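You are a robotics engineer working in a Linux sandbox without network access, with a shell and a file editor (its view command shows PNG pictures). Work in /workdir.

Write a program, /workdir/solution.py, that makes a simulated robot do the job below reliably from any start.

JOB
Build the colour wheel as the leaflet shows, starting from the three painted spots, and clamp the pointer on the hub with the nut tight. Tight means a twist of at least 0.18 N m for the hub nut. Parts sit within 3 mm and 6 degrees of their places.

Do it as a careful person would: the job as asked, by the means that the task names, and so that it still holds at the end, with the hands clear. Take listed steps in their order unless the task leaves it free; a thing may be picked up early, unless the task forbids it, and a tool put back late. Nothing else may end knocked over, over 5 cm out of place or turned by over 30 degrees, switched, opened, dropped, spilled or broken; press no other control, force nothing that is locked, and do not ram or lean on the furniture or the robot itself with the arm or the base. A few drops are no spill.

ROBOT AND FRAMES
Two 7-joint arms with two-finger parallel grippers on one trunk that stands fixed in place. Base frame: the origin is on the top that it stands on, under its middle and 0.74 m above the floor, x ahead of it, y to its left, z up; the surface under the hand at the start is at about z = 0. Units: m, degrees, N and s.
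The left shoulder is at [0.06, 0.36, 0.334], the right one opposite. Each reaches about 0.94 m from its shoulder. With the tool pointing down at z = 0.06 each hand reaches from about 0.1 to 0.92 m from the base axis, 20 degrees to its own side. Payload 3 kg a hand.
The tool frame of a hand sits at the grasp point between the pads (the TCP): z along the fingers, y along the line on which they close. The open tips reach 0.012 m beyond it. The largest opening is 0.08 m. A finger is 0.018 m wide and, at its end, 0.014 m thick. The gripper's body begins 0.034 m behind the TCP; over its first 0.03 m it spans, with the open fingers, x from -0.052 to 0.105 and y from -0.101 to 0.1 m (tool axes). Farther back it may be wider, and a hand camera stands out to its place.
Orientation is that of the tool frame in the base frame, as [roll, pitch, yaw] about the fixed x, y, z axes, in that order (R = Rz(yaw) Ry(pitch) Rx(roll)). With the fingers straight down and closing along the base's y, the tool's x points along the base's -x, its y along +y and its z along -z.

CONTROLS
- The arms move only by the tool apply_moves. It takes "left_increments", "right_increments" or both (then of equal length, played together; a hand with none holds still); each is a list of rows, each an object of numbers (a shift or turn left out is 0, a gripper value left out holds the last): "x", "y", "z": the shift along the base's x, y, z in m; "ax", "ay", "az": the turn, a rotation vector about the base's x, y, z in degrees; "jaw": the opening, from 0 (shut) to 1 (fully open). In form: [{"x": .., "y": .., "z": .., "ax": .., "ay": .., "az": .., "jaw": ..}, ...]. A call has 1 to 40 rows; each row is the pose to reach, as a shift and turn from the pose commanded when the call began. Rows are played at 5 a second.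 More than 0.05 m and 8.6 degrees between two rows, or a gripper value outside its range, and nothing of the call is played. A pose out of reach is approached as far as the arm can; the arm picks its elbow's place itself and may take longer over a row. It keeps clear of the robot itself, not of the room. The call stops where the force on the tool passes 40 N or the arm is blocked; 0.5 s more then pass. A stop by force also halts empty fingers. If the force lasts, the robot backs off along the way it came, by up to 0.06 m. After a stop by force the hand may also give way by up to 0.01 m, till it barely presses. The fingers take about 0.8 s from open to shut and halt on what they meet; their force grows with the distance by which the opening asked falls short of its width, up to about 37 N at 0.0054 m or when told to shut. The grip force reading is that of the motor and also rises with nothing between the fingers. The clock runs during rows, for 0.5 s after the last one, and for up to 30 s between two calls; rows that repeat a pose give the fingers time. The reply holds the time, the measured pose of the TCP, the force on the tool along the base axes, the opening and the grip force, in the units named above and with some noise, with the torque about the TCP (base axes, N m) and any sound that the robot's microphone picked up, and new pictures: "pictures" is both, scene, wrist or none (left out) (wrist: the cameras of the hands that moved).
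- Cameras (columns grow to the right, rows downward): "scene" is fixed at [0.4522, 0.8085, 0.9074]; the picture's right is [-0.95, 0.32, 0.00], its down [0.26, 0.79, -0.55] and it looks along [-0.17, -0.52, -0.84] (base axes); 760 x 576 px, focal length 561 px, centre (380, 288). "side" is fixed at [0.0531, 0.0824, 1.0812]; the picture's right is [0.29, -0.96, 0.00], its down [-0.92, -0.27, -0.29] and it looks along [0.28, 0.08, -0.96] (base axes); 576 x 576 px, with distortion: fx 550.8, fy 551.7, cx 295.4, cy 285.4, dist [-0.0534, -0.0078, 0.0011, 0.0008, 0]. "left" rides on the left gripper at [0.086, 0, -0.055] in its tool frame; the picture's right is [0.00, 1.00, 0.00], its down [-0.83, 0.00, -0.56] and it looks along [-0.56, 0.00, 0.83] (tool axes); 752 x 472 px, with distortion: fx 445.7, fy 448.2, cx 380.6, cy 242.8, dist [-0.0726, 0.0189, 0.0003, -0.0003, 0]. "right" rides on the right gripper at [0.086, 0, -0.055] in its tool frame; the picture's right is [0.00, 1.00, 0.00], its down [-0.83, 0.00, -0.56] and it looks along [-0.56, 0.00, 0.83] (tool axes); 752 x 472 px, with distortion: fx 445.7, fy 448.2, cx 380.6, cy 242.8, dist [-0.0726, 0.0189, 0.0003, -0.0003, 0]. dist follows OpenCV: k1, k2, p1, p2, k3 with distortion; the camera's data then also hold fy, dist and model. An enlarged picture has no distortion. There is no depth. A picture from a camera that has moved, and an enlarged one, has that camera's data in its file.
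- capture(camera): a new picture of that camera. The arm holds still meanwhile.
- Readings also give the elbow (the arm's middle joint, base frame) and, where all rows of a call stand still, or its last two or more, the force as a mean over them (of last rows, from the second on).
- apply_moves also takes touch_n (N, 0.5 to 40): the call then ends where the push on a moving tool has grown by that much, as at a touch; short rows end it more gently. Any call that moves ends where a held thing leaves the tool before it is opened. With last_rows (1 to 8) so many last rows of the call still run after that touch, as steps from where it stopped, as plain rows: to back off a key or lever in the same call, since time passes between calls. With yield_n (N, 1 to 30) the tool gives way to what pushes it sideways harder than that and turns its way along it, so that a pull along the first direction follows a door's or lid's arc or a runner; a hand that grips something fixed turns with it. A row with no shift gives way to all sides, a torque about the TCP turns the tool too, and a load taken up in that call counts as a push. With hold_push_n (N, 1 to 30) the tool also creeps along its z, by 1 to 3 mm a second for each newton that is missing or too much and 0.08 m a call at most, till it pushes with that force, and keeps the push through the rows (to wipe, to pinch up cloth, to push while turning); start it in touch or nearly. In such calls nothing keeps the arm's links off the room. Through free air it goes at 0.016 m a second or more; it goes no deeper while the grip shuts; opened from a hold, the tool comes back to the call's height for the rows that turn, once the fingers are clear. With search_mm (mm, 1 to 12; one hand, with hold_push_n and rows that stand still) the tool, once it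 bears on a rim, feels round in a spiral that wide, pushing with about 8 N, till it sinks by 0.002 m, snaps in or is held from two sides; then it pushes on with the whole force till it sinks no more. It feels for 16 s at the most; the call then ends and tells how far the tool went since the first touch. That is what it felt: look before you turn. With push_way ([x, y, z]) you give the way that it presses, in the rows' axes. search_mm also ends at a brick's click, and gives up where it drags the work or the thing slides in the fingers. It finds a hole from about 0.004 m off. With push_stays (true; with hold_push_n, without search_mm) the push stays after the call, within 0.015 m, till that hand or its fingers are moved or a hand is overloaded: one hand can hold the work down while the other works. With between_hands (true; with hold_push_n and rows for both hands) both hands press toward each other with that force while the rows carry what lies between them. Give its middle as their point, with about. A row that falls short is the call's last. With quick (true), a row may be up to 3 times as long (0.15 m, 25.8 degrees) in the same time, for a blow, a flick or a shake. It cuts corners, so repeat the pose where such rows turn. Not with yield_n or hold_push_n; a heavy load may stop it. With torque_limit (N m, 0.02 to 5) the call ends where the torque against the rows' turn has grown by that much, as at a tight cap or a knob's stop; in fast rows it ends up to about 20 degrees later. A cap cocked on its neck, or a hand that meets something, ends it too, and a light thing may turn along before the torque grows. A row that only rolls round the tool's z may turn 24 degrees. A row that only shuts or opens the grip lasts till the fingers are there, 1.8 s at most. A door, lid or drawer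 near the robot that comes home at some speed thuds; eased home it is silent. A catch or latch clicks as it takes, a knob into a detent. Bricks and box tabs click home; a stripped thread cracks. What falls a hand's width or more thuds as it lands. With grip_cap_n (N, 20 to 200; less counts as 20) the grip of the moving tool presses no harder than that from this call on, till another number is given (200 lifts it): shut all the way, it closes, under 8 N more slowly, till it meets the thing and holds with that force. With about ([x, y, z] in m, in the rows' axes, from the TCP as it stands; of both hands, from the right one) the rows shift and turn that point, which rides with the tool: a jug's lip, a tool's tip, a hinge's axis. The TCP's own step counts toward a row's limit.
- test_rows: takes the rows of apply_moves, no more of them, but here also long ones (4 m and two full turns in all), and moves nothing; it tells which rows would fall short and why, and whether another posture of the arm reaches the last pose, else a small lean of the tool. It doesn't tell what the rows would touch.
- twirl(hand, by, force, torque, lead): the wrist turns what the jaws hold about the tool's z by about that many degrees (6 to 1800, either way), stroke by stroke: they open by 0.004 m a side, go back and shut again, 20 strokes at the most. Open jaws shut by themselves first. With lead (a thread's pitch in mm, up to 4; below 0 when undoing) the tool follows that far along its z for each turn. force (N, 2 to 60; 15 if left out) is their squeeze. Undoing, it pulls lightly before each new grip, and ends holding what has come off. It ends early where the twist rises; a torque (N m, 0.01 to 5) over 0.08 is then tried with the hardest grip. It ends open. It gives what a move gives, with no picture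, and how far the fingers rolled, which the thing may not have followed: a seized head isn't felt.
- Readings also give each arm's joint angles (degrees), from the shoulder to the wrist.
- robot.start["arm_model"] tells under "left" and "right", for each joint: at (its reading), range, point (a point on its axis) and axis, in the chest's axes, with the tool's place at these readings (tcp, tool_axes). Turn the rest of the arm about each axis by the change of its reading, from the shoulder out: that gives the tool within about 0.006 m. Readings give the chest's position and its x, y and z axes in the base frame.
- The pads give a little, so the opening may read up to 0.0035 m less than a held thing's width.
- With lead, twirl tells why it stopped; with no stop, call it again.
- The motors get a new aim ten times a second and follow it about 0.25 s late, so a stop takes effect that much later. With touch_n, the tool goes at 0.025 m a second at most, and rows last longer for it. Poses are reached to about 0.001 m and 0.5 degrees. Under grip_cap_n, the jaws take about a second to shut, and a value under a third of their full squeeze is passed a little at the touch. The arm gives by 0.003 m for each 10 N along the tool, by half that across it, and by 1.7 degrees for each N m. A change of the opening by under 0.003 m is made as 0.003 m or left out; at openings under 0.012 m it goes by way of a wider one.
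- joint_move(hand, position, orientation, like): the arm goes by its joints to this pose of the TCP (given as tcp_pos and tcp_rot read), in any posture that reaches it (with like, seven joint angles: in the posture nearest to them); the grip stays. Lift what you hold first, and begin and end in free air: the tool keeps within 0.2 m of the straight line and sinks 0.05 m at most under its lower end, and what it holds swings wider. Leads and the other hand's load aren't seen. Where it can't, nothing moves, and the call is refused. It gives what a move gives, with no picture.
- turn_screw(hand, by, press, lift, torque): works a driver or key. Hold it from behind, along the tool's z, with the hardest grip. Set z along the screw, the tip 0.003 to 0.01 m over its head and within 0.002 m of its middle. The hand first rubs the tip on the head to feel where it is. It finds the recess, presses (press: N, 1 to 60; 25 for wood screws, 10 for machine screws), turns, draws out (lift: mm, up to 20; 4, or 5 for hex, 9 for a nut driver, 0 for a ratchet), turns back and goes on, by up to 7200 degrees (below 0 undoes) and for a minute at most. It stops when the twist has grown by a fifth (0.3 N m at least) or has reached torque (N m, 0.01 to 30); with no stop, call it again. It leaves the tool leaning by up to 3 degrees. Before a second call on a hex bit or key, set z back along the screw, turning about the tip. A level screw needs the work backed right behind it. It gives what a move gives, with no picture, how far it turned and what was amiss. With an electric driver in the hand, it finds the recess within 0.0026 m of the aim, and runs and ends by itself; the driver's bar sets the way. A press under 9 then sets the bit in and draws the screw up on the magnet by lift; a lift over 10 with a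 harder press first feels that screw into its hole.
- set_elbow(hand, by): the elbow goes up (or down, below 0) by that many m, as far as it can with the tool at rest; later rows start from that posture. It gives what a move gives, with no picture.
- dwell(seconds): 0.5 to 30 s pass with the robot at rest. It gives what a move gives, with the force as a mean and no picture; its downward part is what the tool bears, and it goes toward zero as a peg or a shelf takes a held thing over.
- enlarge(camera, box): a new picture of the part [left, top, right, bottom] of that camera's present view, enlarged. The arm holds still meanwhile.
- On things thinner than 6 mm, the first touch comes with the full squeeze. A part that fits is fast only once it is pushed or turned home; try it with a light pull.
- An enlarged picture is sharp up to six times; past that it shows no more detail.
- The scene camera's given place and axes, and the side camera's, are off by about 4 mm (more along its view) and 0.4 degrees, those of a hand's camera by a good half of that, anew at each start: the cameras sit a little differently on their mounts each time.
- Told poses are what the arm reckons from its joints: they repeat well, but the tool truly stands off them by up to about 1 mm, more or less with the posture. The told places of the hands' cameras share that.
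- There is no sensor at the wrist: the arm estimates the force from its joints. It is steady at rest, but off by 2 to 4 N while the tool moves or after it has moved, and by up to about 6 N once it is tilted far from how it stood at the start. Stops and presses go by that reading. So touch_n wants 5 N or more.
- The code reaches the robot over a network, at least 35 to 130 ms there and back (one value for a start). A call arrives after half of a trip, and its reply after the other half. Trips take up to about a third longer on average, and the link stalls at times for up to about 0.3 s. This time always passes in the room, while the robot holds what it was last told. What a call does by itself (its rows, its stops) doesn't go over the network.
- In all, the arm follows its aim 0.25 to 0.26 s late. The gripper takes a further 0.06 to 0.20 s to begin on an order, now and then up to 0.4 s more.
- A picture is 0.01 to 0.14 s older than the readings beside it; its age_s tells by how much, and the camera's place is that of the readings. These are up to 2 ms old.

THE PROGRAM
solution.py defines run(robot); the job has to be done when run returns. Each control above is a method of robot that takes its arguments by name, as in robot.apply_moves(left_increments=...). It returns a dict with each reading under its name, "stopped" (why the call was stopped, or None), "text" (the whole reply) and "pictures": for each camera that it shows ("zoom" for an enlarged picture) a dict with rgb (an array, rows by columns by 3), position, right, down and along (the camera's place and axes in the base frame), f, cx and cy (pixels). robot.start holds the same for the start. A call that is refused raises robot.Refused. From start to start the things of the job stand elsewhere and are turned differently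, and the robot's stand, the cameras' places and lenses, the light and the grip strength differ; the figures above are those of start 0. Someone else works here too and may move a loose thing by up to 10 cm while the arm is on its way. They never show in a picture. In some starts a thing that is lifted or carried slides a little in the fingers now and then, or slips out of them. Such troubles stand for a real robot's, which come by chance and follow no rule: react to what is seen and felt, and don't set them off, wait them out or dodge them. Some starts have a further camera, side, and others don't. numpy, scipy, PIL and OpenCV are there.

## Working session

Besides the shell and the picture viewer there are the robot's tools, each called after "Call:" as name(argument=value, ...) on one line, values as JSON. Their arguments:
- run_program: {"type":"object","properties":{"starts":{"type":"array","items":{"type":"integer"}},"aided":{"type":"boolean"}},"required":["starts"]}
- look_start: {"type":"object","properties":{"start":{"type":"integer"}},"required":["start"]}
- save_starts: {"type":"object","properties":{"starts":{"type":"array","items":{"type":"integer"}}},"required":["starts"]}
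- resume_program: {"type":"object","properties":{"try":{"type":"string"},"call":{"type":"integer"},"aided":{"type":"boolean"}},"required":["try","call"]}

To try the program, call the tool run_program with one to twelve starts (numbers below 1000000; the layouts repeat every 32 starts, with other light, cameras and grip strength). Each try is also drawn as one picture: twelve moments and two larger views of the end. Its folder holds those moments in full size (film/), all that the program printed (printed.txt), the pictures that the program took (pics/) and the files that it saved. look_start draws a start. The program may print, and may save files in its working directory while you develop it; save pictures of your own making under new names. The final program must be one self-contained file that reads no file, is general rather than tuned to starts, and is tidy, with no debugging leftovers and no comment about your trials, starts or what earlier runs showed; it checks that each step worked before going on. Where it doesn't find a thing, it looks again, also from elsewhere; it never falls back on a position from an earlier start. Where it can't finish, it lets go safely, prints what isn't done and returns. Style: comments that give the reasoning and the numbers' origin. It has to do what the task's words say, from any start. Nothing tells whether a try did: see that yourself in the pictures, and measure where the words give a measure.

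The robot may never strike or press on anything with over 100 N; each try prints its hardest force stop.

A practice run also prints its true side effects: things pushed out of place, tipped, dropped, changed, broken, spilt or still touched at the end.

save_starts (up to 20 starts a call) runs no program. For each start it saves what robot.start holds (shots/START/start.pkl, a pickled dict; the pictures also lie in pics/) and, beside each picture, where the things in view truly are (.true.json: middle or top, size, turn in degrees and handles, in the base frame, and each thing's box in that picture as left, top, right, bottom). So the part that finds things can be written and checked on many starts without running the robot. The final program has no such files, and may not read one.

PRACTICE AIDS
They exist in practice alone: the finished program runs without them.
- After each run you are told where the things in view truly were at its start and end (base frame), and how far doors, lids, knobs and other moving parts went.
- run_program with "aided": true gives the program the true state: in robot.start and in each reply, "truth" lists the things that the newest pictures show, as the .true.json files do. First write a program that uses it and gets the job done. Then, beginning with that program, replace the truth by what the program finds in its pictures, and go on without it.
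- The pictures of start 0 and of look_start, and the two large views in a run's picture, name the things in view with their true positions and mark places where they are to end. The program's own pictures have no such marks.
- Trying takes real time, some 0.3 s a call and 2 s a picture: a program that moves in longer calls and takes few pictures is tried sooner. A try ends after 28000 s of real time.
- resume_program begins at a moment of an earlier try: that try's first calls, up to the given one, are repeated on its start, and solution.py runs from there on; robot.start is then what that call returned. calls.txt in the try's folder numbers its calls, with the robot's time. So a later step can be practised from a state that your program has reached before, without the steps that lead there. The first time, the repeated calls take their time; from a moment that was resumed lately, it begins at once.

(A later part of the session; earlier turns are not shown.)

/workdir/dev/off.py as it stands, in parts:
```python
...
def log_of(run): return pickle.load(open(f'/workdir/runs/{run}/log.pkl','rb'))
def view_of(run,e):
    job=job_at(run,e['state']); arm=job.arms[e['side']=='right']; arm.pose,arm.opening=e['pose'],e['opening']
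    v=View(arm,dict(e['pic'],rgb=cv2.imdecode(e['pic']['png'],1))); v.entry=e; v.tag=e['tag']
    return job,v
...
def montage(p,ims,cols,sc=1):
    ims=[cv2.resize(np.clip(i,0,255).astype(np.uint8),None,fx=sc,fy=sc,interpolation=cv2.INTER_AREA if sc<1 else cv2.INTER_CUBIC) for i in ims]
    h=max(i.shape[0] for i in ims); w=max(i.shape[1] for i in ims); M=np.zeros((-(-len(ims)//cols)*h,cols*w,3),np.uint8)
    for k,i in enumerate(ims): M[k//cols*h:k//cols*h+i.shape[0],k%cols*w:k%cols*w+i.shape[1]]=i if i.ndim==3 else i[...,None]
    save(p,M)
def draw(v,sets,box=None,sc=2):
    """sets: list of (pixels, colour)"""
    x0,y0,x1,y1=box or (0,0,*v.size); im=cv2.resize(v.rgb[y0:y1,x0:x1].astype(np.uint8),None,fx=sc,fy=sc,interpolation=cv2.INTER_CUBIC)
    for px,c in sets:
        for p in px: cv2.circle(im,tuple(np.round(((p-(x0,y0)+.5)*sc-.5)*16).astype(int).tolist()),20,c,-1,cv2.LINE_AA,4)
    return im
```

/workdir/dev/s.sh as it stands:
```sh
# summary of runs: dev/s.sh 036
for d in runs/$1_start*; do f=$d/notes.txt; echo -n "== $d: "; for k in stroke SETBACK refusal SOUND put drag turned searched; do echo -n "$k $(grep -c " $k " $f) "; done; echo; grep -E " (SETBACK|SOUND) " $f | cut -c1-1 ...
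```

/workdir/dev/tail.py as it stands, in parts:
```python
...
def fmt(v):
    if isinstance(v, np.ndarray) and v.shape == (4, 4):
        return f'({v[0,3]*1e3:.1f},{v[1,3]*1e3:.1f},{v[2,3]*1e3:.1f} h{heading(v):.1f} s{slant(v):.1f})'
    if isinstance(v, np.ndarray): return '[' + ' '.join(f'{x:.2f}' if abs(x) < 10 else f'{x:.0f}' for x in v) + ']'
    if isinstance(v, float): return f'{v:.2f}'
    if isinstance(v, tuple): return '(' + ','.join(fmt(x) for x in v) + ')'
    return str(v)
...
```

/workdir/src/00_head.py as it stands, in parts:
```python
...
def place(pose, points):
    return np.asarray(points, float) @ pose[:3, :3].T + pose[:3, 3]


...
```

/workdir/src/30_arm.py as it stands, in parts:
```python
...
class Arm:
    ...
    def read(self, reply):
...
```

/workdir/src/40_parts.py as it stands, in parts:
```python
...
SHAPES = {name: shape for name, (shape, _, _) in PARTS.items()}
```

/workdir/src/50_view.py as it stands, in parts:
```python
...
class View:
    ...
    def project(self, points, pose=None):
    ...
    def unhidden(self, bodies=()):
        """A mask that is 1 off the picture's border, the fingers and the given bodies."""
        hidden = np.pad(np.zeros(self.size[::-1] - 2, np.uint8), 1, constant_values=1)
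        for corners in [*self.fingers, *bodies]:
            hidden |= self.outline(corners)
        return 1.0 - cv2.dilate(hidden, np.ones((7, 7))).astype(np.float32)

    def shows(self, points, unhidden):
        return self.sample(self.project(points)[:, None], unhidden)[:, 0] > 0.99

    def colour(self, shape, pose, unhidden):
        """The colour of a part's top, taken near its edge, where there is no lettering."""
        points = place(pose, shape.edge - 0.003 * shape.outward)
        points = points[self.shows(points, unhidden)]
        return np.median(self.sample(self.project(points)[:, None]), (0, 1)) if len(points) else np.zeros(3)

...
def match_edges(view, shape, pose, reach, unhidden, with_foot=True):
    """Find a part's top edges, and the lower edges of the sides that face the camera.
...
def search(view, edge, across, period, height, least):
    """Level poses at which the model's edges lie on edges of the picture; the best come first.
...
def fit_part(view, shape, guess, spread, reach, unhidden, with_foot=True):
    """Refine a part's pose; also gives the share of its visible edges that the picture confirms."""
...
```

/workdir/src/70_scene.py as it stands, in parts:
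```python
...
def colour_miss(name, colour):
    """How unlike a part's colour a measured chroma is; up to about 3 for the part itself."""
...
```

Call:
run_program(starts=[3,8,23,25,4,7,9,11,12,14], aided=true)

```text
start 3: the program ran to its end; ended at 1106 s after 713 calls; force stops 0; side effects: none; picture: runs/038_start3/film.png
truly, at the start (base frame, m): colour wheel disc middle [0.352, 0.191, 0.028], turned -90.0 degrees; primrose tint tile middle [0.521, -0.091, 0.01], turned 152.0 degrees; peach tint tile middle [0.391, -0.107, 0.011], turned -90.0 degrees; rose tint tile middle [0.394, 0.487, 0.011], turned -90.0 degrees; lilac tint tile middle [0.201, -0.077, 0.011], turned -19.0 degrees; sky tint tile middle [0.237, -0.004, 0.011], turned 135.0 degrees; mint tint tile middle [0.306, 0.405, 0.011], turned -31.0 degrees; yellow hue tile middle [0.182, 0.398, 0.01], turned 97.0 degrees; yellow orange hue tile middle [0.314, 0.488, 0.011], turned -90.0 degrees; orange hue tile middle [0.476, -0.005, 0.011], turned 83.0 degrees; red orange hue tile middle [0.314, 0.58, 0.011], turned -90.0 degrees; red hue tile middle [0.324, -0.101, 0.011], turned 130.0 degrees; red violet hue tile middle [0.393, 0.395, 0.011], turned -90.0 degrees; violet hue tile middle [0.337, -0.201, 0.011], turned 69.0 degrees; blue violet hue tile middle [0.206, 0.496, 0.011], turned 36.0 degrees; blue hue tile middle [0.186, -0.24, 0.011], turned -41.0 degrees
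truly, at the end (base frame, m): colour wheel disc middle [0.353, 0.188, 0.028], turned -91.0 degrees; primrose tint tile middle [0.397, 0.188, 0.02], turned -91.0 degrees; peach tint tile middle [0.374, 0.149, 0.02], turned -151.0 degrees; rose tint tile middle [0.329, 0.15, 0.02], turned 149.0 degrees; lilac tint tile middle [0.308, 0.189, 0.02], turned 89.0 degrees; sky tint tile middle [0.331, 0.227, 0.02], turned 29.0 degrees; mint tint tile middle [0.376, 0.226, 0.02], turned -31.0 degrees; yellow hue tile middle [0.459, 0.186, 0.02], turned -91.0 degrees; yellow orange hue tile middle [0.444, 0.133, 0.02], turned -121.0 degrees; orange hue tile middle [0.404, 0.094, 0.02], turned -151.0 degrees; red orange hue tile middle [0.351, 0.081, 0.02], turned 179.0 degrees; red hue tile middle [0.297, 0.096, 0.02], turned 149.0 degrees; red violet hue tile middle [0.259, 0.136, 0.02], turned 119.0 degrees; violet hue tile middle [0.246, 0.19, 0.02], turned 89.0 degrees; blue violet hue tile middle [0.261, 0.243, 0.02], turned 59.0 degrees; blue hue tile middle [0.3, 0.282, 0.02], turned 29.0 degrees
real 1354 cpu 128 pictures 117 seated 20 tight True grip 25.9

start 8: the program ran to its end; ended at 1247 s after 762 calls; force stops 0; side effects: none; picture: runs/038_start8/film.png
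truly, at the start (base frame, m): colour wheel disc middle [0.272, 0.208, 0.028], turned 90.0 degrees; primrose tint tile middle [0.265, -0.189, 0.011], turned -90.0 degrees; peach tint tile middle [0.379, -0.086, 0.011], turned 124.0 degrees; rose tint tile middle [0.345, 0.497, 0.011], turned -90.0 degrees; lilac tint tile middle [0.146, -0.087, 0.011], turned -150.0 degrees; sky tint tile middle [0.256, -0.034, 0.011], turned -153.0 degrees; mint tint tile middle [0.265, 0.405, 0.011], turned -90.0 degrees; yellow hue tile middle [0.197, 0.4, 0.011], turned 81.0 degrees; yellow orange hue tile middle [0.225, 0.511, 0.011], turned 164.0 degrees; orange hue tile middle [0.423, 0.001, 0.011], turned 156.0 degrees; red orange hue tile middle [0.308, 0.599, 0.011], turned -170.0 degrees; red hue tile middle [0.345, -0.005, 0.011], turned -90.0 degrees; red violet hue tile middle [0.345, 0.405, 0.011], turned -90.0 degrees; violet hue tile middle [0.39, -0.18, 0.011], turned -165.0 degrees; blue violet hue tile middle [0.132, 0.497, 0.01], turned 134.0 degrees; blue hue tile middle [0.184, -0.224, 0.011], turned 101.0 degrees
truly, at the end (base frame, m): colour wheel disc middle [0.273, 0.207, 0.028], turned 92.0 degrees; primrose tint tile middle [0.229, 0.206, 0.02], turned 92.0 degrees; peach tint tile middle [0.25, 0.245, 0.02], turned 32.0 degrees; rose tint tile middle [0.294, 0.247, 0.02], turned -28.0 degrees; lilac tint tile middle [0.318, 0.208, 0.02], turned -88.0 degrees; sky tint tile middle [0.297, 0.169, 0.02], turned -148.0 degrees; mint tint tile middle [0.252, 0.167, 0.02], turned 152.0 degrees; yellow hue tile middle [0.167, 0.204, 0.02], turned 92.0 degrees; yellow orange hue tile middle [0.179, 0.258, 0.02], turned 62.0 degrees; orange hue tile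 middle [0.217, 0.298, 0.02], turned 32.0 degrees; red orange hue tile middle [0.27, 0.314, 0.02], turned 2.0 degrees; red hue tile middle [0.324, 0.301, 0.02], turned -28.0 degrees; red violet hue tile middle [0.364, 0.263, 0.02], turned -58.0 degrees; violet hue tile middle [0.381, 0.211, 0.02], turned -88.0 degrees; blue violet hue tile middle [0.368, 0.157, 0.02], turned -118.0 degrees; blue hue tile middle [0.33, 0.116, 0.02], turned -148.0 degrees
real 1493 cpu 133 pictures 119 seated 20 tight True grip 29.9

start 23: the program ran to its end; ended at 1208 s after 757 calls; force stops 0; side effects: none; picture: runs/038_start23/film.png
truly, at the start (base frame, m): colour wheel disc middle [0.305, 0.2, 0.028], turned -90.0 degrees; primrose tint tile middle [0.3, -0.246, 0.01], turned -89.0 degrees; peach tint tile middle [0.32, -0.172, 0.011], turned -158.0 degrees; rose tint tile middle [0.345, 0.497, 0.011], turned -90.0 degrees; lilac tint tile middle [0.185, -0.097, 0.011], turned -90.0 degrees; sky tint tile middle [0.265, -0.005, 0.011], turned -90.0 degrees; mint tint tile middle [0.274, 0.419, 0.011], turned -180.0 degrees; yellow hue tile middle [0.182, 0.38, 0.011], turned -1.0 degrees; yellow orange hue tile middle [0.265, 0.497, 0.011], turned -90.0 degrees; orange hue tile middle [0.343, -0.086, 0.011], turned -165.0 degrees; red orange hue tile middle [0.256, 0.609, 0.011], turned 118.0 degrees; red hue tile middle [0.345, -0.005, 0.011], turned -90.0 degrees; red violet hue tile middle [0.345, 0.405, 0.011], turned -90.0 degrees; violet hue tile middle [0.406, -0.216, 0.011], turned 178.0 degrees; blue violet hue tile middle [0.185, 0.497, 0.011], turned -90.0 degrees; blue hue tile middle [0.204, -0.232, 0.011], turned -108.0 degrees
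truly, at the end (base frame, m): colour wheel disc middle [0.303, 0.201, 0.028], turned -92.0 degrees; primrose tint tile middle [0.348, 0.2, 0.02], turned -92.0 degrees; peach tint tile middle [0.324, 0.161, 0.02], turned -152.0 degrees; rose tint tile middle [0.279, 0.163, 0.02], turned 147.0 degrees; lilac tint tile middle [0.259, 0.203, 0.02], turned 87.0 degrees; sky tint tile middle [0.283, 0.241, 0.02], turned 28.0 degrees; mint tint tile middle [0.327, 0.239, 0.02], turned -32.0 degrees; yellow hue tile middle [0.41, 0.197, 0.02], turned -92.0 degrees; yellow orange hue tile middle [0.394, 0.144, 0.02], turned -122.0 degrees; orange hue tile middle [0.353, 0.106, 0.02], turned -152.0 degrees; red orange hue tile middle [0.299, 0.094, 0.02], turned 178.0 degrees; red hue tile middle [0.246, 0.11, 0.02], turned 148.0 degrees; red violet hue tile middle [0.209, 0.151, 0.02], turned 118.0 degrees; violet hue tile middle [0.197, 0.206, 0.02], turned 88.0 degrees; blue violet hue tile middle [0.213, 0.258, 0.02], turned 58.0 degrees; blue hue tile middle [0.254, 0.296, 0.02], turned 28.0 degrees
real 1422 cpu 121 pictures 117 seated 20 tight True grip 39.9

start 25: the program ran to its end; ended at 655 s after 246 calls; force stops 0; side effects: none; picture: runs/038_start25/film.png
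truly, at the start (base frame, m): colour wheel disc middle [0.355, 0.2, 0.028], turned -90.0 degrees; primrose tint tile middle [0.213, -0.096, 0.011], turned -18.0 degrees; peach tint tile middle [0.298, -0.126, 0.011], turned 3.0 degrees; rose tint tile middle [0.395, 0.497, 0.011], turned -90.0 degrees; lilac tint tile middle [0.42, 0.009, 0.011], turned 78.0 degrees; sky tint tile middle [0.315, -0.005, 0.011], turned -90.0 degrees; mint tint tile middle [0.315, 0.405, 0.011], turned -90.0 degrees; yellow hue tile middle [0.182, 0.379, 0.01], turned 180.0 degrees; yellow orange hue tile middle [0.315, 0.497, 0.011], turned -90.0 degrees; orange hue tile middle [0.497, -0.153, 0.011], turned -83.0 degrees; red orange hue tile middle [0.184, 0.457, 0.01], turned -165.0 degrees; red hue tile middle [0.41, -0.088, 0.011], turned -92.0 degrees; red violet hue tile middle [0.395, 0.405, 0.011], turned -90.0 degrees; violet hue tile middle [0.453, -0.234, 0.011], turned 95.0 degrees; blue violet hue tile middle [0.388, 0.59, 0.011], turned 13.0 degrees; blue hue tile middle [0.182, -0.206, 0.01], turned 64.0 degrees
truly, at the end (base frame, m): colour wheel disc middle [0.354, 0.2, 0.028], turned -109.0 degrees; primrose tint tile middle [0.213, -0.096, 0.011], turned -18.0 degrees; peach tint tile middle [0.298, -0.126, 0.011], turned 3.0 degrees; rose tint tile middle [0.395, 0.497, 0.011], turned -90.0 degrees; lilac tint tile middle [0.42, 0.009, 0.011], turned 78.0 degrees; sky tint tile middle [0.315, -0.005, 0.011], turned -90.0 degrees; mint tint tile middle [0.315, 0.405, 0.011], turned -90.0 degrees; yellow hue tile middle [0.182, 0.379, 0.01], turned 180.0 degrees; yellow orange hue tile middle [0.315, 0.497, 0.011], turned -90.0 degrees; orange hue tile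 middle [0.497, -0.153, 0.011], turned -83.0 degrees; red orange hue tile middle [0.184, 0.457, 0.01], turned -165.0 degrees; red hue tile middle [0.274, 0.13, 0.02], turned 131.0 degrees; red violet hue tile middle [0.395, 0.405, 0.011], turned -90.0 degrees; violet hue tile middle [0.453, -0.234, 0.011], turned 95.0 degrees; blue violet hue tile middle [0.388, 0.59, 0.011], turned 13.0 degrees; blue hue tile middle [0.333, 0.305, 0.02], turned 11.0 degrees
STUCK the yellow is not where it was ['yellow', 'yellow-orange', 'orange', 'red-orange', 'red-violet', 'violet', 'blue-violet', 'blue-green', 'green', 'yellow-green', 'primrose', 'peach', 'rose', 'lilac', 'sky', 'mint', 'pointer', 'nut']
real 783 cpu 199 pictures 73 seated 2 tight False grip 24.5

start 4: the program ran to its end; ended at 1561 s after 1038 calls; force stops 0; side effects: none; picture: runs/038_start4/film.png
truly, at the start (base frame, m): colour wheel disc middle [0.305, 0.25, 0.028], turned -90.0 degrees; primrose tint tile middle [0.431, -0.007, 0.011], turned 50.0 degrees; peach tint tile middle [0.306, -0.031, 0.011], turned -156.0 degrees; rose tint tile middle [0.31, 0.573, 0.011], turned -2.0 degrees; lilac tint tile middle [0.128, -0.063, 0.009], turned -126.0 degrees; sky tint tile middle [0.265, 0.045, 0.011], turned -90.0 degrees; mint tint tile middle [0.265, 0.455, 0.011], turned -90.0 degrees; yellow hue tile middle [0.185, 0.455, 0.011], turned -90.0 degrees; yellow orange hue tile middle [0.422, 0.671, 0.011], turned -161.0 degrees; orange hue tile middle [0.465, -0.093, 0.011], turned 86.0 degrees; red orange hue tile middle [0.27, 0.673, 0.011], turned -178.0 degrees; red hue tile middle [0.345, 0.045, 0.011], turned -90.0 degrees; red violet hue tile middle [0.345,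 0.455, 0.011], turned -90.0 degrees; violet hue tile middle [0.359, -0.184, 0.011], turned 5.0 degrees; blue violet hue tile middle [0.161, 0.547, 0.011], turned -157.0 degrees; blue hue tile middle [0.231, -0.193, 0.01], turned -14.0 degrees
truly, at the end (base frame, m): colour wheel disc middle [0.303, 0.247, 0.028], turned -92.0 degrees; primrose tint tile middle [0.347, 0.246, 0.02], turned -92.0 degrees; peach tint tile middle [0.323, 0.207, 0.02], turned -152.0 degrees; rose tint tile middle [0.279, 0.209, 0.02], turned 148.0 degrees; lilac tint tile middle [0.259, 0.249, 0.02], turned 88.0 degrees; sky tint tile middle [0.281, 0.286, 0.02], turned 28.0 degrees; mint tint tile middle [0.326, 0.284, 0.02], turned -32.0 degrees; yellow hue tile middle [0.409, 0.243, 0.02], turned -92.0 degrees; yellow orange hue tile middle [0.394, 0.19, 0.02], turned -122.0 degrees; orange hue tile middle [0.353, 0.153, 0.02], turned -152.0 degrees; red orange hue tile middle [0.299, 0.14, 0.02], turned 178.0 degrees; red hue tile middle [0.246, 0.156, 0.02], turned 148.0 degrees; red violet hue tile middle [0.208, 0.197, 0.02], turned 118.0 degrees; violet hue tile middle [0.196, 0.251, 0.02], turned 88.0 degrees; blue violet hue tile middle [0.212, 0.304, 0.02], turned 58.0 degrees; blue hue tile middle [0.253, 0.341, 0.02], turned 28.0 degrees
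real 1641 cpu 178 pictures 143 seated 20 tight True grip 44.2

start 7: the program ran to its end; ended at 1041 s after 653 calls; force stops 0; side effects: none; picture: runs/038_start7/film.png
truly, at the start (base frame, m): colour wheel disc middle [0.34, 0.296, 0.028], turned -90.0 degrees; primrose tint tile middle [0.304, -0.142, 0.011], turned -77.0 degrees; peach tint tile middle [0.487, -0.065, 0.011], turned -156.0 degrees; rose tint tile middle [0.372, 0.578, 0.011], turned 172.0 degrees; lilac tint tile middle [0.226, -0.01, 0.011], turned 165.0 degrees; sky tint tile middle [0.299, 0.091, 0.011], turned -90.0 degrees; mint tint tile middle [0.301, 0.501, 0.011], turned -90.0 degrees; yellow hue tile middle [0.182, 0.508, 0.011], turned -158.0 degrees; yellow orange hue tile middle [0.386, 0.683, 0.011], turned 145.0 degrees; orange hue tile middle [0.299, -0.001, 0.011], turned -90.0 degrees; red orange hue tile middle [0.293, 0.72, 0.011], turned 3.0 degrees; red hue tile middle [0.376, 0.044, 0.011], turned -166.0 degrees; red violet hue tile middle [0.381, 0.501, 0.011], turned -90.0 degrees; violet hue tile middle [0.394, -0.151, 0.01], turned -13.0 degrees; blue violet hue tile middle [0.183, 0.596, 0.011], turned -55.0 degrees; blue hue tile middle [0.186, -0.09, 0.011], turned -18.0 degrees
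truly, at the end (base frame, m): colour wheel disc middle [0.337, 0.296, 0.028], turned -99.0 degrees; primrose tint tile middle [0.381, 0.289, 0.02], turned -99.0 degrees; peach tint tile middle [0.353, 0.254, 0.02], turned -159.0 degrees; rose tint tile middle [0.308, 0.262, 0.02], turned 141.0 degrees; lilac tint tile middle [0.292, 0.303, 0.02], turned 80.0 degrees; sky tint tile middle [0.321, 0.338, 0.02], turned 21.0 degrees; mint tint tile middle [0.365, 0.331, 0.02], turned -39.0 degrees; yellow hue tile middle [0.442, 0.279, 0.02], turned -100.0 degrees; yellow orange hue tile middle [0.419, 0.229, 0.02], turned -129.0 degrees; orange hue tile middle [0.374, 0.196, 0.02], turned -159.0 degrees; red orange hue tile middle [0.319, 0.191, 0.02], turned 171.0 degrees; red hue tile middle [0.269, 0.213, 0.02], turned 141.0 degrees; red violet hue tile middle [0.236, 0.259, 0.02], turned 111.0 degrees; violet hue tile middle [0.231, 0.314, 0.02], turned 81.0 degrees; blue violet hue tile middle [0.254, 0.364, 0.02], turned 51.0 degrees; blue hue tile middle [0.299, 0.396, 0.02], turned 21.0 degrees
real 1281 cpu 103 pictures 114 seated 20 tight True grip 43.9

start 9: the program ran to its end; ended at 1040 s after 653 calls; force stops 0; side effects: none; picture: runs/038_start9/film.png
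truly, at the start (base frame, m): colour wheel disc middle [0.355, 0.25, 0.028], turned -90.0 degrees; primrose tint tile middle [0.315, -0.139, 0.011], turned -90.0 degrees; peach tint tile middle [0.185, -0.083, 0.01], turned 6.0 degrees; rose tint tile middle [0.457, 0.674, 0.011], turned 89.0 degrees; lilac tint tile middle [0.216, -0.022, 0.011], turned 177.0 degrees; sky tint tile middle [0.353, 0.048, 0.011], turned -74.0 degrees; mint tint tile middle [0.315, 0.455, 0.011], turned -90.0 degrees; yellow hue tile middle [0.253, 0.474, 0.011], turned 173.0 degrees; yellow orange hue tile middle [0.315, 0.547, 0.011], turned -90.0 degrees; orange hue tile middle [0.472, 0.007, 0.011], turned 20.0 degrees; red orange hue tile middle [0.315, 0.639, 0.011], turned -90.0 degrees; red hue tile middle [0.31, -0.046, 0.011], turned 110.0 degrees; red violet hue tile middle [0.395, 0.455, 0.011], turned -90.0 degrees; violet hue tile middle [0.401, -0.094, 0.011], turned -177.0 degrees; blue violet hue tile middle [0.235, 0.547, 0.011], turned -90.0 degrees; blue hue tile middle [0.241, -0.167, 0.011], turned -95.0 degrees
truly, at the end (base frame, m): colour wheel disc middle [0.354, 0.249, 0.028], turned -110.0 degrees; primrose tint tile middle [0.396, 0.234, 0.02], turned -110.0 degrees; peach tint tile middle [0.363, 0.205, 0.02], turned -170.0 degrees; rose tint tile middle [0.321, 0.221, 0.02], turned 130.0 degrees; lilac tint tile middle [0.313, 0.264, 0.02], turned 70.0 degrees; sky tint tile middle [0.347, 0.292, 0.02], turned 10.0 degrees; mint tint tile middle [0.389, 0.277, 0.02], turned -50.0 degrees; yellow hue tile middle [0.455, 0.213, 0.02], turned -110.0 degrees; yellow orange hue tile middle [0.424, 0.167, 0.02], turned -140.0 degrees; orange hue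 tile middle [0.374, 0.143, 0.02], turned -170.0 degrees; red orange hue tile middle [0.318, 0.149, 0.02], turned 160.0 degrees; red hue tile middle [0.273, 0.18, 0.02], turned 130.0 degrees; red violet hue tile middle [0.249, 0.23, 0.02], turned 100.0 degrees; violet hue tile middle [0.254, 0.285, 0.02], turned 70.0 degrees; blue violet hue tile middle [0.285, 0.331, 0.02], turned 40.0 degrees; blue hue tile middle [0.336, 0.354, 0.02], turned 10.0 degrees
real 1273 cpu 111 pictures 118 seated 20 tight True grip 34.8

start 11: the program ran to its end; ended at 1083 s after 694 calls; force stops 1, the hardest at 40 N; side effects: none; picture: runs/038_start11/film.png
truly, at the start (base frame, m): colour wheel disc middle [0.355, 0.2, 0.028], turned -90.0 degrees; primrose tint tile middle [0.315, -0.189, 0.011], turned -90.0 degrees; peach tint tile middle [0.501, -0.147, 0.011], turned 40.0 degrees; rose tint tile middle [0.531, 0.512, 0.009], turned 121.0 degrees; lilac tint tile middle [0.234, -0.139, 0.011], turned -19.0 degrees; sky tint tile middle [0.315, -0.005, 0.011], turned -90.0 degrees; mint tint tile middle [0.315, 0.405, 0.011], turned -90.0 degrees; yellow hue tile middle [0.235, 0.405, 0.011], turned -90.0 degrees; yellow orange hue tile middle [0.312, 0.483, 0.011], turned -163.0 degrees; orange hue tile middle [0.332, -0.092, 0.011], turned 111.0 degrees; red orange hue tile middle [0.315, 0.589, 0.011], turned -90.0 degrees; red hue tile middle [0.472, 0.003, 0.011], turned 61.0 degrees; red violet hue tile middle [0.42, 0.608, 0.011], turned -86.0 degrees; violet hue tile middle [0.405, -0.235, 0.011], turned 133.0 degrees; blue violet hue tile middle [0.198, 0.539, 0.011], turned -28.0 degrees; blue hue tile middle [0.242, -0.221,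 0.011], turned 11.0 degrees
truly, at the end (base frame, m): colour wheel disc middle [0.361, 0.199, 0.028], turned -88.0 degrees; primrose tint tile middle [0.406, 0.2, 0.02], turned -88.0 degrees; peach tint tile middle [0.385, 0.161, 0.02], turned -148.0 degrees; rose tint tile middle [0.34, 0.16, 0.02], turned 152.0 degrees; lilac tint tile middle [0.317, 0.198, 0.02], turned 92.0 degrees; sky tint tile middle [0.337, 0.237, 0.02], turned 32.0 degrees; mint tint tile middle [0.382, 0.239, 0.02], turned -28.0 degrees; yellow hue tile middle [0.468, 0.202, 0.02], turned -88.0 degrees; yellow orange hue tile middle [0.456, 0.149, 0.02], turned -118.0 degrees; orange hue tile middle [0.417, 0.108, 0.02], turned -148.0 degrees; red orange hue tile middle [0.364, 0.092, 0.02], turned -178.0 degrees; red hue tile middle [0.311, 0.105, 0.02], turned 152.0 degrees; red violet hue tile middle [0.27, 0.143, 0.02], turned 122.0 degrees; violet hue tile middle [0.254, 0.196, 0.02], turned 92.0 degrees; blue violet hue tile middle [0.267, 0.25, 0.02], turned 62.0 degrees; blue hue tile middle [0.305, 0.29, 0.02], turned 32.0 degrees
real 1317 cpu 107 pictures 120 seated 20 tight True grip 44.9

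start 12: the program ran to its end; ended at 1042 s after 656 calls; force stops 0; side effects: none; picture: runs/038_start12/film.png
truly, at the start (base frame, m): colour wheel disc middle [0.355, 0.2, 0.028], turned -90.0 degrees; primrose tint tile middle [0.306, -0.227, 0.011], turned -43.0 degrees; peach tint tile middle [0.379, -0.096, 0.011], turned 125.0 degrees; rose tint tile middle [0.395, 0.497, 0.011], turned -90.0 degrees; lilac tint tile middle [0.245, -0.097, 0.011], turned 147.0 degrees; sky tint tile middle [0.496, -0.163, 0.011], turned 123.0 degrees; mint tint tile middle [0.315, 0.405, 0.011], turned -90.0 degrees; yellow hue tile middle [0.235, 0.405, 0.011], turned -90.0 degrees; yellow orange hue tile middle [0.332, 0.498, 0.011], turned -122.0 degrees; orange hue tile middle [0.315, -0.097, 0.011], turned -90.0 degrees; red orange hue tile middle [0.315, 0.589, 0.011], turned -90.0 degrees; red hue tile middle [0.453, -0.078, 0.011], turned 74.0 degrees; red violet hue tile middle [0.395, 0.405, 0.011], turned -90.0 degrees; violet hue tile middle [0.406, -0.2, 0.011], turned -89.0 degrees; blue violet hue tile middle [0.235, 0.497, 0.011], turned -90.0 degrees; blue hue tile middle [0.199, -0.195, 0.011], turned -158.0 degrees
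truly, at the end (base frame, m): colour wheel disc middle [0.354, 0.203, 0.028], turned -90.0 degrees; primrose tint tile middle [0.399, 0.203, 0.02], turned -90.0 degrees; peach tint tile middle [0.376, 0.164, 0.02], turned -151.0 degrees; rose tint tile middle [0.332, 0.164, 0.02], turned 150.0 degrees; lilac tint tile middle [0.31, 0.203, 0.02], turned 89.0 degrees; sky tint tile middle [0.332, 0.242, 0.02], turned 30.0 degrees; mint tint tile middle [0.376, 0.241, 0.02], turned -30.0 degrees; yellow hue tile middle [0.461, 0.203, 0.02], turned -90.0 degrees; yellow orange hue tile middle [0.447, 0.149, 0.02], turned -120.0 degrees; orange hue tile middle [0.407, 0.11, 0.02], turned -150.0 degrees; red orange hue tile middle [0.354, 0.095, 0.02], turned 180.0 degrees; red hue tile middle [0.3, 0.11, 0.02], turned 150.0 degrees; red violet hue tile middle [0.261, 0.15, 0.02], turned 120.0 degrees; violet hue tile middle [0.247, 0.204, 0.02], turned 89.0 degrees; blue violet hue tile middle [0.262, 0.257, 0.02], turned 60.0 degrees; blue hue tile middle [0.302, 0.296, 0.02], turned 30.0 degrees
real 1265 cpu 119 pictures 119 seated 20 tight True grip 25.7

start 14: the program ran to its end; ended at 1036 s after 654 calls; force stops 0; side effects: none; picture: runs/038_start14/film.png
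truly, at the start (base frame, m): colour wheel disc middle [0.355, 0.2, 0.028], turned -90.0 degrees; primrose tint tile middle [0.462, -0.249, 0.009], turned -66.0 degrees; peach tint tile middle [0.527, -0.121, 0.01], turned -152.0 degrees; rose tint tile middle [0.411, 0.496, 0.011], turned -17.0 degrees; lilac tint tile middle [0.211, -0.099, 0.011], turned -30.0 degrees; sky tint tile middle [0.315, -0.005, 0.011], turned -90.0 degrees; mint tint tile middle [0.327, 0.394, 0.011], turned -127.0 degrees; yellow hue tile middle [0.243, 0.413, 0.011], turned -40.0 degrees; yellow orange hue tile middle [0.315, 0.497, 0.011], turned -90.0 degrees; orange hue tile middle [0.353, -0.125, 0.011], turned 142.0 degrees; red orange hue tile middle [0.314, 0.627, 0.011], turned 130.0 degrees; red hue tile middle [0.384, -0.041, 0.011], turned -172.0 degrees; red violet hue tile middle [0.411, 0.4, 0.011], turned -107.0 degrees; violet hue tile middle [0.32, -0.243, 0.01], turned 139.0 degrees; blue violet hue tile middle [0.193, 0.507, 0.011], turned -122.0 degrees; blue hue tile middle [0.203, -0.176, 0.011], turned 157.0 degrees
truly, at the end (base frame, m): colour wheel disc middle [0.356, 0.201, 0.028], turned -109.0 degrees; primrose tint tile middle [0.398, 0.186, 0.02], turned -109.0 degrees; peach tint tile middle [0.365, 0.157, 0.02], turned -169.0 degrees; rose tint tile middle [0.323, 0.172, 0.02], turned 131.0 degrees; lilac tint tile middle [0.315, 0.216, 0.02], turned 71.0 degrees; sky tint tile middle [0.348, 0.245, 0.02], turned 11.0 degrees; mint tint tile middle [0.39, 0.23, 0.02], turned -49.0 degrees; yellow hue tile middle [0.457, 0.165, 0.02], turned -109.0 degrees; yellow orange hue tile middle [0.427, 0.12, 0.02], turned -139.0 degrees; orange hue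 tile middle [0.376, 0.096, 0.02], turned -169.0 degrees; red orange hue tile middle [0.321, 0.099, 0.02], turned 161.0 degrees; red hue tile middle [0.275, 0.131, 0.02], turned 131.0 degrees; red violet hue tile middle [0.251, 0.18, 0.02], turned 101.0 degrees; violet hue tile middle [0.256, 0.236, 0.02], turned 70.0 degrees; blue violet hue tile middle [0.286, 0.282, 0.02], turned 41.0 degrees; blue hue tile middle [0.336, 0.306, 0.02], turned 11.0 degrees
real 1241 cpu 106 pictures 111 seated 20 tight True grip 33.9
```

```bash
cd /workdir && sh dev/s.sh 038 5; grep -E " (plan|pick|SETBACK|drag|put|shut|down) " runs/038_start25/notes.txt | cut -c1-170 | sed -n 8,22p; grep "name=yellow " runs/038_start25/notes.txt | cut -c1-200 | head -8
```

```text
== runs/038_start11: stroke 22 SETBACK 2 refusal 40 SOUND 0 put 2 drag 0 turned 0 searched 0 
201 367s c69 SETBACK why=the disc is not where it was
336 578s c88 SETBACK why=the peach is not in its place
== runs/038_start12: stroke 21 SETBACK 4 refusal 35 SOUND 0 put 0 drag 0 turned 0 searched 0 
86 188s c57 SETBACK why=stopped (left hand): the held thing left the tool; the commanded pose is now the measured one
87 189s c57 SETBACK why=a part slipped out of the fingers
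301 519s c91 SETBACK why=the peach is not in its place
356 612s c104 SETBACK why=the fingers did not get down over the peach
== runs/038_start14: stroke 21 SETBACK 2 refusal 42 SOUND 0 put 0 drag 0 turned 1 searched 0 
149 271s c61 SETBACK why=the fingers did not close on the green
205 385s c72 SETBACK why=a part slipped out of the fingers
== runs/038_start23: stroke 22 SETBACK 2 refusal 66 SOUND 0 put 2 drag 0 turned 2 searched 0 
242 459s c82 SETBACK why=the fingers did not close on the blue-green
354 651s c101 SETBACK why=the peach is not where it was
== runs/038_start25: stroke 0 SETBACK 16 refusal 3 SOUND 0 put 0 drag 0 turned 1 searched 0 
91 187s c56 SETBACK why=the yellow is not where it was
101 216s c66 SETBACK why=the yellow is not where it was
111 247s c76 SETBACK why=the yellow is not where it was
121 278s c85 SETBACK why=the yellow is not where it was
131 309s c94 SETBACK why=the yellow is not where it was
== runs/038_start3: stroke 22 SETBACK 2 refusal 46 SOUND 0 put 3 drag 1 turned 0 searched 0 
39 104s c49 SETBACK why=the red is not where it was
448 763s c122 SETBACK why=the nut does not sit well in the fingers
== runs/038_start4: stroke 21 SETBACK 6 refusal 191 SOUND 0 put 4 drag 0 turned 4 searched 1 
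199 388s c76 SETBACK why=a part slipped out of the fingers
258 498s c88 SETBACK why=a part slipped out of the fingers
320 605s c105 SETBACK why=the red-orange is not where it was
331 630s c114 SETBACK why=the red-orange is not where it was
343 660s c126 SETBACK why=the fingers did not close on the red-orange
== runs/038_start7: stroke 21 SETBACK 1 refusal 31 SOUND 0 put 0 drag 0 turned 2 searched 0 
85 187s c53 SETBACK why=a part slipped out of the fingers
== runs/038_start8: stroke 22 SETBACK 1 refusal 58 SOUND 0 put 3 drag 1 turned 2 searched 0 
270 518s c98 SETBACK why=the finger did not come down on the blue-violet
== runs/038_start9: stroke 22 SETBACK 3 refusal 17 SOUND 0 put 1 drag 0 turned 1 searched 0 
105 214s c55 SETBACK why=the arm fell short of its aim
263 461s c81 SETBACK why=a part slipped out of the fingers
437 719s c106 SETBACK why=a part slipped out of the fingers
59 135s c51 shut d=-1.00 force=[-0.60 -0.90 2.30]
83 170s c54 rib shut d=-0.20
87 176s c55 plan name=yellow arm=left cost=156.00 firm=False
91 187s c56 SETBACK why=the yellow is not where it was
98 205s c65 plan name=yellow arm=left cost=176.00 firm=False
101 216s c66 SETBACK why=the yellow is not where it was
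108 236s c74 plan name=yellow arm=left cost=156.00 firm=False
111 247s c76 SETBACK why=the yellow is not where it was
118 267s c84 plan name=yellow arm=left cost=176.00 firm=False
121 278s c85 SETBACK why=the yellow is not where it was
128 298s c93 plan name=yellow arm=left cost=152.00 firm=False
131 309s c94 SETBACK why=the yellow is not where it was
138 328s c102 plan name=yellow arm=left cost=132.00 firm=False
141 339s c103 SETBACK why=the yellow is not where it was
148 359s c112 plan name=yellow arm=left cost=156.00 firm=False
37 70s c47 part name=yellow pose=(181.9,378.3,17.7 h-90.3 s6.3) cost=0.73 q=1.20 tone=(50.12,0.64) TRUE err [0.58 -0.72 1.26] yaw -0.3 tilt 6
87 176s c55 plan name=yellow arm=left cost=156.00 firm=False
98 205s c63 part name=yellow pose=(181.7,378.3,18.1 h-90.1 s2.6) cost=0.33 q=1.20 tone=(51.85,0.79) TRUE err [-0.01 -0.74 1.61] yaw -0.1 tilt 6
98 205s c65 plan name=yellow arm=left cost=176.00 firm=False
108 236s c73 part name=yellow pose=(181.6,378.2,18.0 h-90.3 s2.6) cost=0.27 q=1.20 tone=(51.19,0.80) TRUE err [-0.06 -0.81 1.46] yaw -0.3 tilt 6
108 236s c74 plan name=yellow arm=left cost=156.00 firm=False
118 267s c82 part name=yellow pose=(181.4,377.9,18.5 h-90.1 s4.1) cost=0.48 q=1.20 tone=(52.24,0.80) TRUE err [-0.15 -1.08 2.02] yaw -0.1 tilt 6
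118 267s c84 plan name=yellow arm=left cost=176.00 firm=False
```

```bash
cd /workdir && cat dev/t7.py dev/t6.py dev/off.py; python3 dev/t7.py 038_start25 91,101,111,121 0.6
```

```text
exec(open('/workdir/dev/off.py').read())
run=sys.argv[1]; tags=sys.argv[2].split(',')
L=log_of(run); ims=[]
for e in L:
    if e['tag'] in tags:
        im=cv2.imdecode(e['pic']['png'],1).copy(); cv2.putText(im,e['tag'],(5,25),0,0.9,(255,0,255),2); ims.append(im)
        for t in e['truth'] or []:
            if len(sys.argv)>4 and t['name'].startswith(sys.argv[4]): print(e['tag'],t['name'],np.array(t['centre'])*1e3,t['yaw'],t['tilt'])
montage('dev/o.png',ims,2 if len(ims)<5 else 3,float(sys.argv[3]))
exec(open('dev/off.py').read())
# why is a part not noticed?  usage: run name x y  last_call
run,name=sys.argv[1:3]; xy=np.array(list(map(float,sys.argv[3:5]))); last=int(sys.argv[5])
sh=SHAPES[name]; ims=[]; L=log_of(run)
st=pickle.load(open(f'runs/{run}/states.pkl','rb')); st=st[min(st)]
for e in L:
    if int(e['tag'])>last: break
    e=dict(e,state=dict(e['state'],disc=st['disc'],places=st['places'],arms=st['arms']))
    job,v=view_of(run,e); c=np.r_[xy,job.resting(sh)]; px=v.project(c); u=v.unhidden()
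    if not (20<px[0]<730 and 20<px[1]<450): continue
    gs=search(v,sh.edge,sh.outward,sh.period,c[2],0.2)
    near=[(i,g) for i,g in enumerate(gs) if np.linalg.norm(g[:3,3]-c)<0.01]
    n35=len(search(v,sh.edge,sh.outward,sh.period,c[2],0.35))
    print(e['tag'],e['side'],'px',px.round(),'size',round(v.pixel_size(c)*1e3,2),'n35',n35,[i for i,_ in near])
    sets=[]
    for i,g in near[:1]:
        tone=v.tone(v.colour(sh,g,u)); pose,q=fit_part(v,sh,g,(0.003,0.003,0.002,4,4,5),0.004,u)
        print('   ',fmt(g),fmt(pose),'q %.2f miss %.1f share %.2f'%(q,colour_miss(name,tone),v.shows(place(pose,sh.edge),u).mean()),np.degrees(np.angle(tone)).round(),abs(tone).round(2))
        m=match_edges(v,sh,pose,0.001,u); sets=[(v.project(place(pose,sh.edge)),(0,0,255)),(m.pixels[m.telling],(255,0,0))]
    x,y=np.clip(px,70,(682,402)).astype(int); ims.append(draw(v,sets,(x-70,y-70,x+70,y+70),2.2))
montage('dev/o.png',ims[:12],4)
"""offline helpers: load the sources and logged views/states"""
import glob, pickle, types, sys, time, os
import numpy as np
from PIL import Image
np.set_printoptions(precision=2,suppress=True,linewidth=200)
for _p in sorted(glob.glob('/workdir/src/[0-9][0-9]_*.py')): exec(compile(open(_p).read(),_p,'exec'))
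_t=open('/workdir/dev/tail.py').read(); exec(_t[_t.index('def fmt('):_t.index('def note(')].replace('copy.deepcopy','__import__("copy").deepcopy'))
def _note(self,what,view=None,**k):
    if VERBOSE: print('   ',what,' '.join(f'{a}={fmt(b)}' for a,b in k.items()))
VERBOSE=False
Scene.note=Arm.note=_note
class FakeRobot:
    class Refused(Exception): pass
    def __init__(s,start): s.start=start
def start_of(run):
    p=f'/workdir/runs/{run}/start.pkl'
    return pickle.load(open(p if os.path.exists(p) else f"/workdir/shots/{run.split('start')[1]}/start.pkl",'rb'))
def job_at(run,state):
    job=Job(FakeRobot(start_of(run)))
    if not isinstance(state,dict): state=pickle.load(open(f'/workdir/runs/{run}/states.pkl','rb'))[state]
    restore(job,state)
    for a,s in zip(job.arms,state['arms']): a.q,a.pose,a.opening=s['q'],s['pose'],s['opening']
    return job
def log_of(run): return pickle.load(open(f'/workdir/runs/{run}/log.pkl','rb'))
def view_of(run,e):
    job=job_at(run,e['state']); arm=job.arms[e['side']=='right']; arm.pose,arm.opening=e['pose'],e['opening']
    v=View(arm,dict(e['pic'],rgb=cv2.imdecode(e['pic']['png'],1))); v.entry=e; v.tag=e['tag']
    return job,v
def save(p,im): Image.fromarray(np.clip(im,0,255).astype(np.uint8)).save(p)
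def montage(p,ims,cols,sc=1):
    ims=[cv2.resize(np.clip(i,0,255).astype(np.uint8),None,fx=sc,fy=sc,interpolation=cv2.INTER_AREA if sc<1 else cv2.INTER_CUBIC) for i in ims]
    h=max(i.shape[0] for i in ims); w=max(i.shape[1] for i in ims); M=np.zeros((-(-len(ims)//cols)*h,cols*w,3),np.uint8)
    for k,i in enumerate(ims): M[k//cols*h:k//cols*h+i.shape[0],k%cols*w:k%cols*w+i.shape[1]]=i if i.ndim==3 else i[...,None]
    save(p,M)
def draw(v,sets,box=None,sc=2):
    """sets: list of (pixels, colour)"""
    x0,y0,x1,y1=box or (0,0,*v.size); im=cv2.resize(v.rgb[y0:y1,x0:x1].astype(np.uint8),None,fx=sc,fy=sc,interpolation=cv2.INTER_CUBIC)
    for px,c in sets:
        for p in px: cv2.circle(im,tuple(np.round(((p-(x0,y0)+.5)*sc-.5)*16).astype(int).tolist()),20,c,-1,cv2.LINE_AA,4)
    return im
```

View /workdir/dev/o.png

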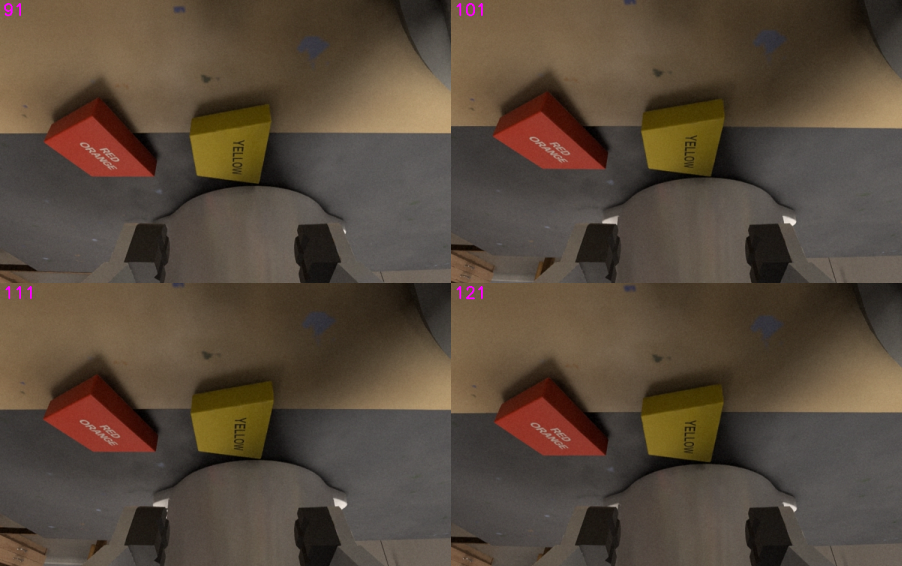

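```bash
cd /workdir && cat > dev/t14.py <<'EOF'
exec(open('dev/off.py').read())
# why does glance not notice a part?  usage: run name tags
run,name=sys.argv[1:3]; tags=sys.argv[3].split(','); sh=SHAPES[name]; ims=[]
for e in log_of(run):
    if e['tag'] not in tags: continue
    job,v=view_of(run,e); exp=job.loose[name]; u=v.unhidden()
    gs=search(v,sh.edge,sh.outward,sh.period,exp[2,3],0.2); n35=len(search(v,sh.edge,sh.outward,sh.period,exp[2,3],0.35))
    near=[(i,g) for i,g in enumerate(gs) if np.linalg.norm((g-exp)[:2,3])<0.012]
    print(e['tag'],fmt(exp),'n35',n35,[i for i,_ in near])
    for i,g in near[:2]+[(-1,exp)]:
        tone=v.tone(v.colour(sh,g,u)); pose,q=fit_part(v,sh,g,(0.003,0.003,0.002,4,4,5),0.004,u)
        print('   ',i,fmt(g),fmt(pose),'q %.2f miss %.1f share %.2f'%(q,colour_miss(name,tone),v.shows(place(pose,sh.edge),u).mean()),np.degrees(np.angle(tone)).round(),abs(tone).round(2))
    m=match_edges(v,sh,pose,0.001,u); sets=[(v.project(place(pose,sh.edge)),(0,0,255)),(m.pixels[m.telling],(255,0,0))]
    x,y=np.clip(v.project(exp[:3,3]),120,(632,352)).astype(int); ims.append(draw(v,sets,(x-120,y-120,x+120,y+120),1.5))
montage('dev/o.png',ims[:6],3)
EOF
python3 dev/t14.py 038_start25 yellow 91,101,141; python3 dev/t14.py 038_start3 red 39;  python3 dev/t14.py 038_start23 peach 354; python3 dev/t14.py 038_start4 red-orange 320,331; python3 dev/t14.py 037_start2 green $(grep "green is not where" runs/037_start2/notes.txt | cut -d' ' -f1 | paste -sd,)
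```

```text
91 (181.9,378.3,17.7 h-90.3 s6.3) n35 8 [1, 2]
    1 (188.7,378.2,17.7 h-88.6 s0.0) (190.3,377.9,17.8 h-92.7 s4.7) q 0.79 miss 0.2 share 1.00 50.0 0.73
    2 (176.7,378.2,17.7 h88.6 s0.0) (175.2,377.9,16.7 h89.5 s3.0) q 0.57 miss 0.5 share 1.00 50.0 0.7
    -1 (181.9,378.3,17.7 h-90.3 s6.3) (181.4,378.0,16.7 h-90.3 s6.1) q 1.00 miss 0.5 share 1.00 51.0 0.68
101 (181.7,378.3,18.1 h-90.1 s2.6) n35 8 [1, 2]
    1 (191.1,378.9,18.1 h-88.6 s0.0) (190.9,377.9,17.4 h-93.1 s5.0) q 0.76 miss 0.5 share 1.00 49.0 0.73
    2 (179.1,378.9,18.1 h88.6 s0.0) (177.7,378.1,16.6 h89.2 s1.1) q 0.57 miss 0.6 share 1.00 49.0 0.71
    -1 (181.7,378.3,18.1 h-90.1 s2.6) (181.6,378.1,16.5 h-90.3 s6.1) q 1.00 miss 0.2 share 1.00 51.0 0.71
141 (181.6,378.1,18.2 h-90.1 s1.7) n35 7 [0, 2]
    0 (190.3,377.7,18.2 h-88.6 s0.0) (190.6,377.8,17.4 h-93.0 s4.8) q 0.76 miss 0.2 share 1.00 51.0 0.74
    2 (179.8,377.7,18.2 h88.6 s0.0) (178.6,377.6,17.2 h89.5 s5.6) q 0.57 miss 0.3 share 1.00 50.0 0.73
    -1 (181.6,378.1,18.2 h-90.1 s1.7) (181.6,378.1,16.5 h-90.3 s6.1) q 1.00 miss 0.3 share 1.00 52.0 0.71
39 (322.6,-102.5,22.7 h-139.4 s6.1) n35 3 [0]
    0 (321.6,-100.0,22.7 h-138.5 s0.0) (321.9,-100.3,16.9 h-137.9 s10.8) q 0.81 miss 0.6 share 1.00 -1.0 0.78
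    -1 (322.6,-102.5,22.7 h-139.4 s6.1) (324.3,-102.7,17.4 h-139.7 s0.4) q 1.00 miss 0.4 share 1.00 -2.0 0.78
354 (320.2,-197.9,34.8 h-65.7 s7.1) n35 13 []
    -1 (320.2,-197.9,34.8 h-65.7 s7.1) (320.4,-196.2,37.3 h-72.1 s5.7) q 0.25 miss 2.6 share 1.00 37.0 0.29
320 (410.1,432.5,19.3 h-108.2 s0.0) n35 22 [1, 2]
    1 (409.1,432.3,19.3 h-110.8 s0.0) (408.5,433.6,22.3 h-108.2 s1.7) q 0.68 miss 0.6 share 1.00 7.0 0.77
    2 (415.1,430.8,19.3 h72.0 s0.0) (412.9,432.5,22.3 h71.8 s3.8) q 0.73 miss 0.5 share 1.00 7.0 0.75
    -1 (410.1,432.5,19.3 h-108.2 s0.0) (408.6,433.6,22.3 h-108.2 s0.8) q 0.69 miss 0.5 share 1.00 7.0 0.77
331 (410.3,432.9,19.5 h-108.0 s0.0) n35 9 [1]
    1 (409.1,432.6,19.5 h-110.8 s0.0) (409.0,433.3,22.9 h-108.1 s1.3) q 0.67 miss 0.6 share 1.00 7.0 0.78
    -1 (410.3,432.9,19.5 h-108.0 s0.0) (409.1,433.2,22.9 h-108.1 s1.9) q 0.67 miss 0.6 share 1.00 8.0 0.77
144 (185.8,-36.8,16.5 h-82.6 s7.8) n35 3 [0]
    0 (190.1,-35.0,16.5 h-83.1 s0.0) (190.6,-34.8,16.7 h-84.2 s4.9) q 0.81 miss 1.0 share 1.00 134.0 0.48
    -1 (185.8,-36.8,16.5 h-82.6 s7.8) (186.5,-34.9,16.9 h-82.3 s8.3) q 1.00 miss 1.7 share 1.00 139.0 0.44
153 (186.9,-35.0,17.4 h-82.4 s9.4) n35 2 [0]
    0 (191.3,-34.5,17.4 h-83.1 s0.0) (191.4,-35.2,17.2 h-84.3 s4.8) q 0.81 miss 2.3 share 1.00 127.0 0.51
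    -1 (186.9,-35.0,17.4 h-82.4 s9.4) (187.0,-35.4,16.8 h-82.3 s8.4) q 1.00 miss 1.3 share 1.00 134.0 0.45
```

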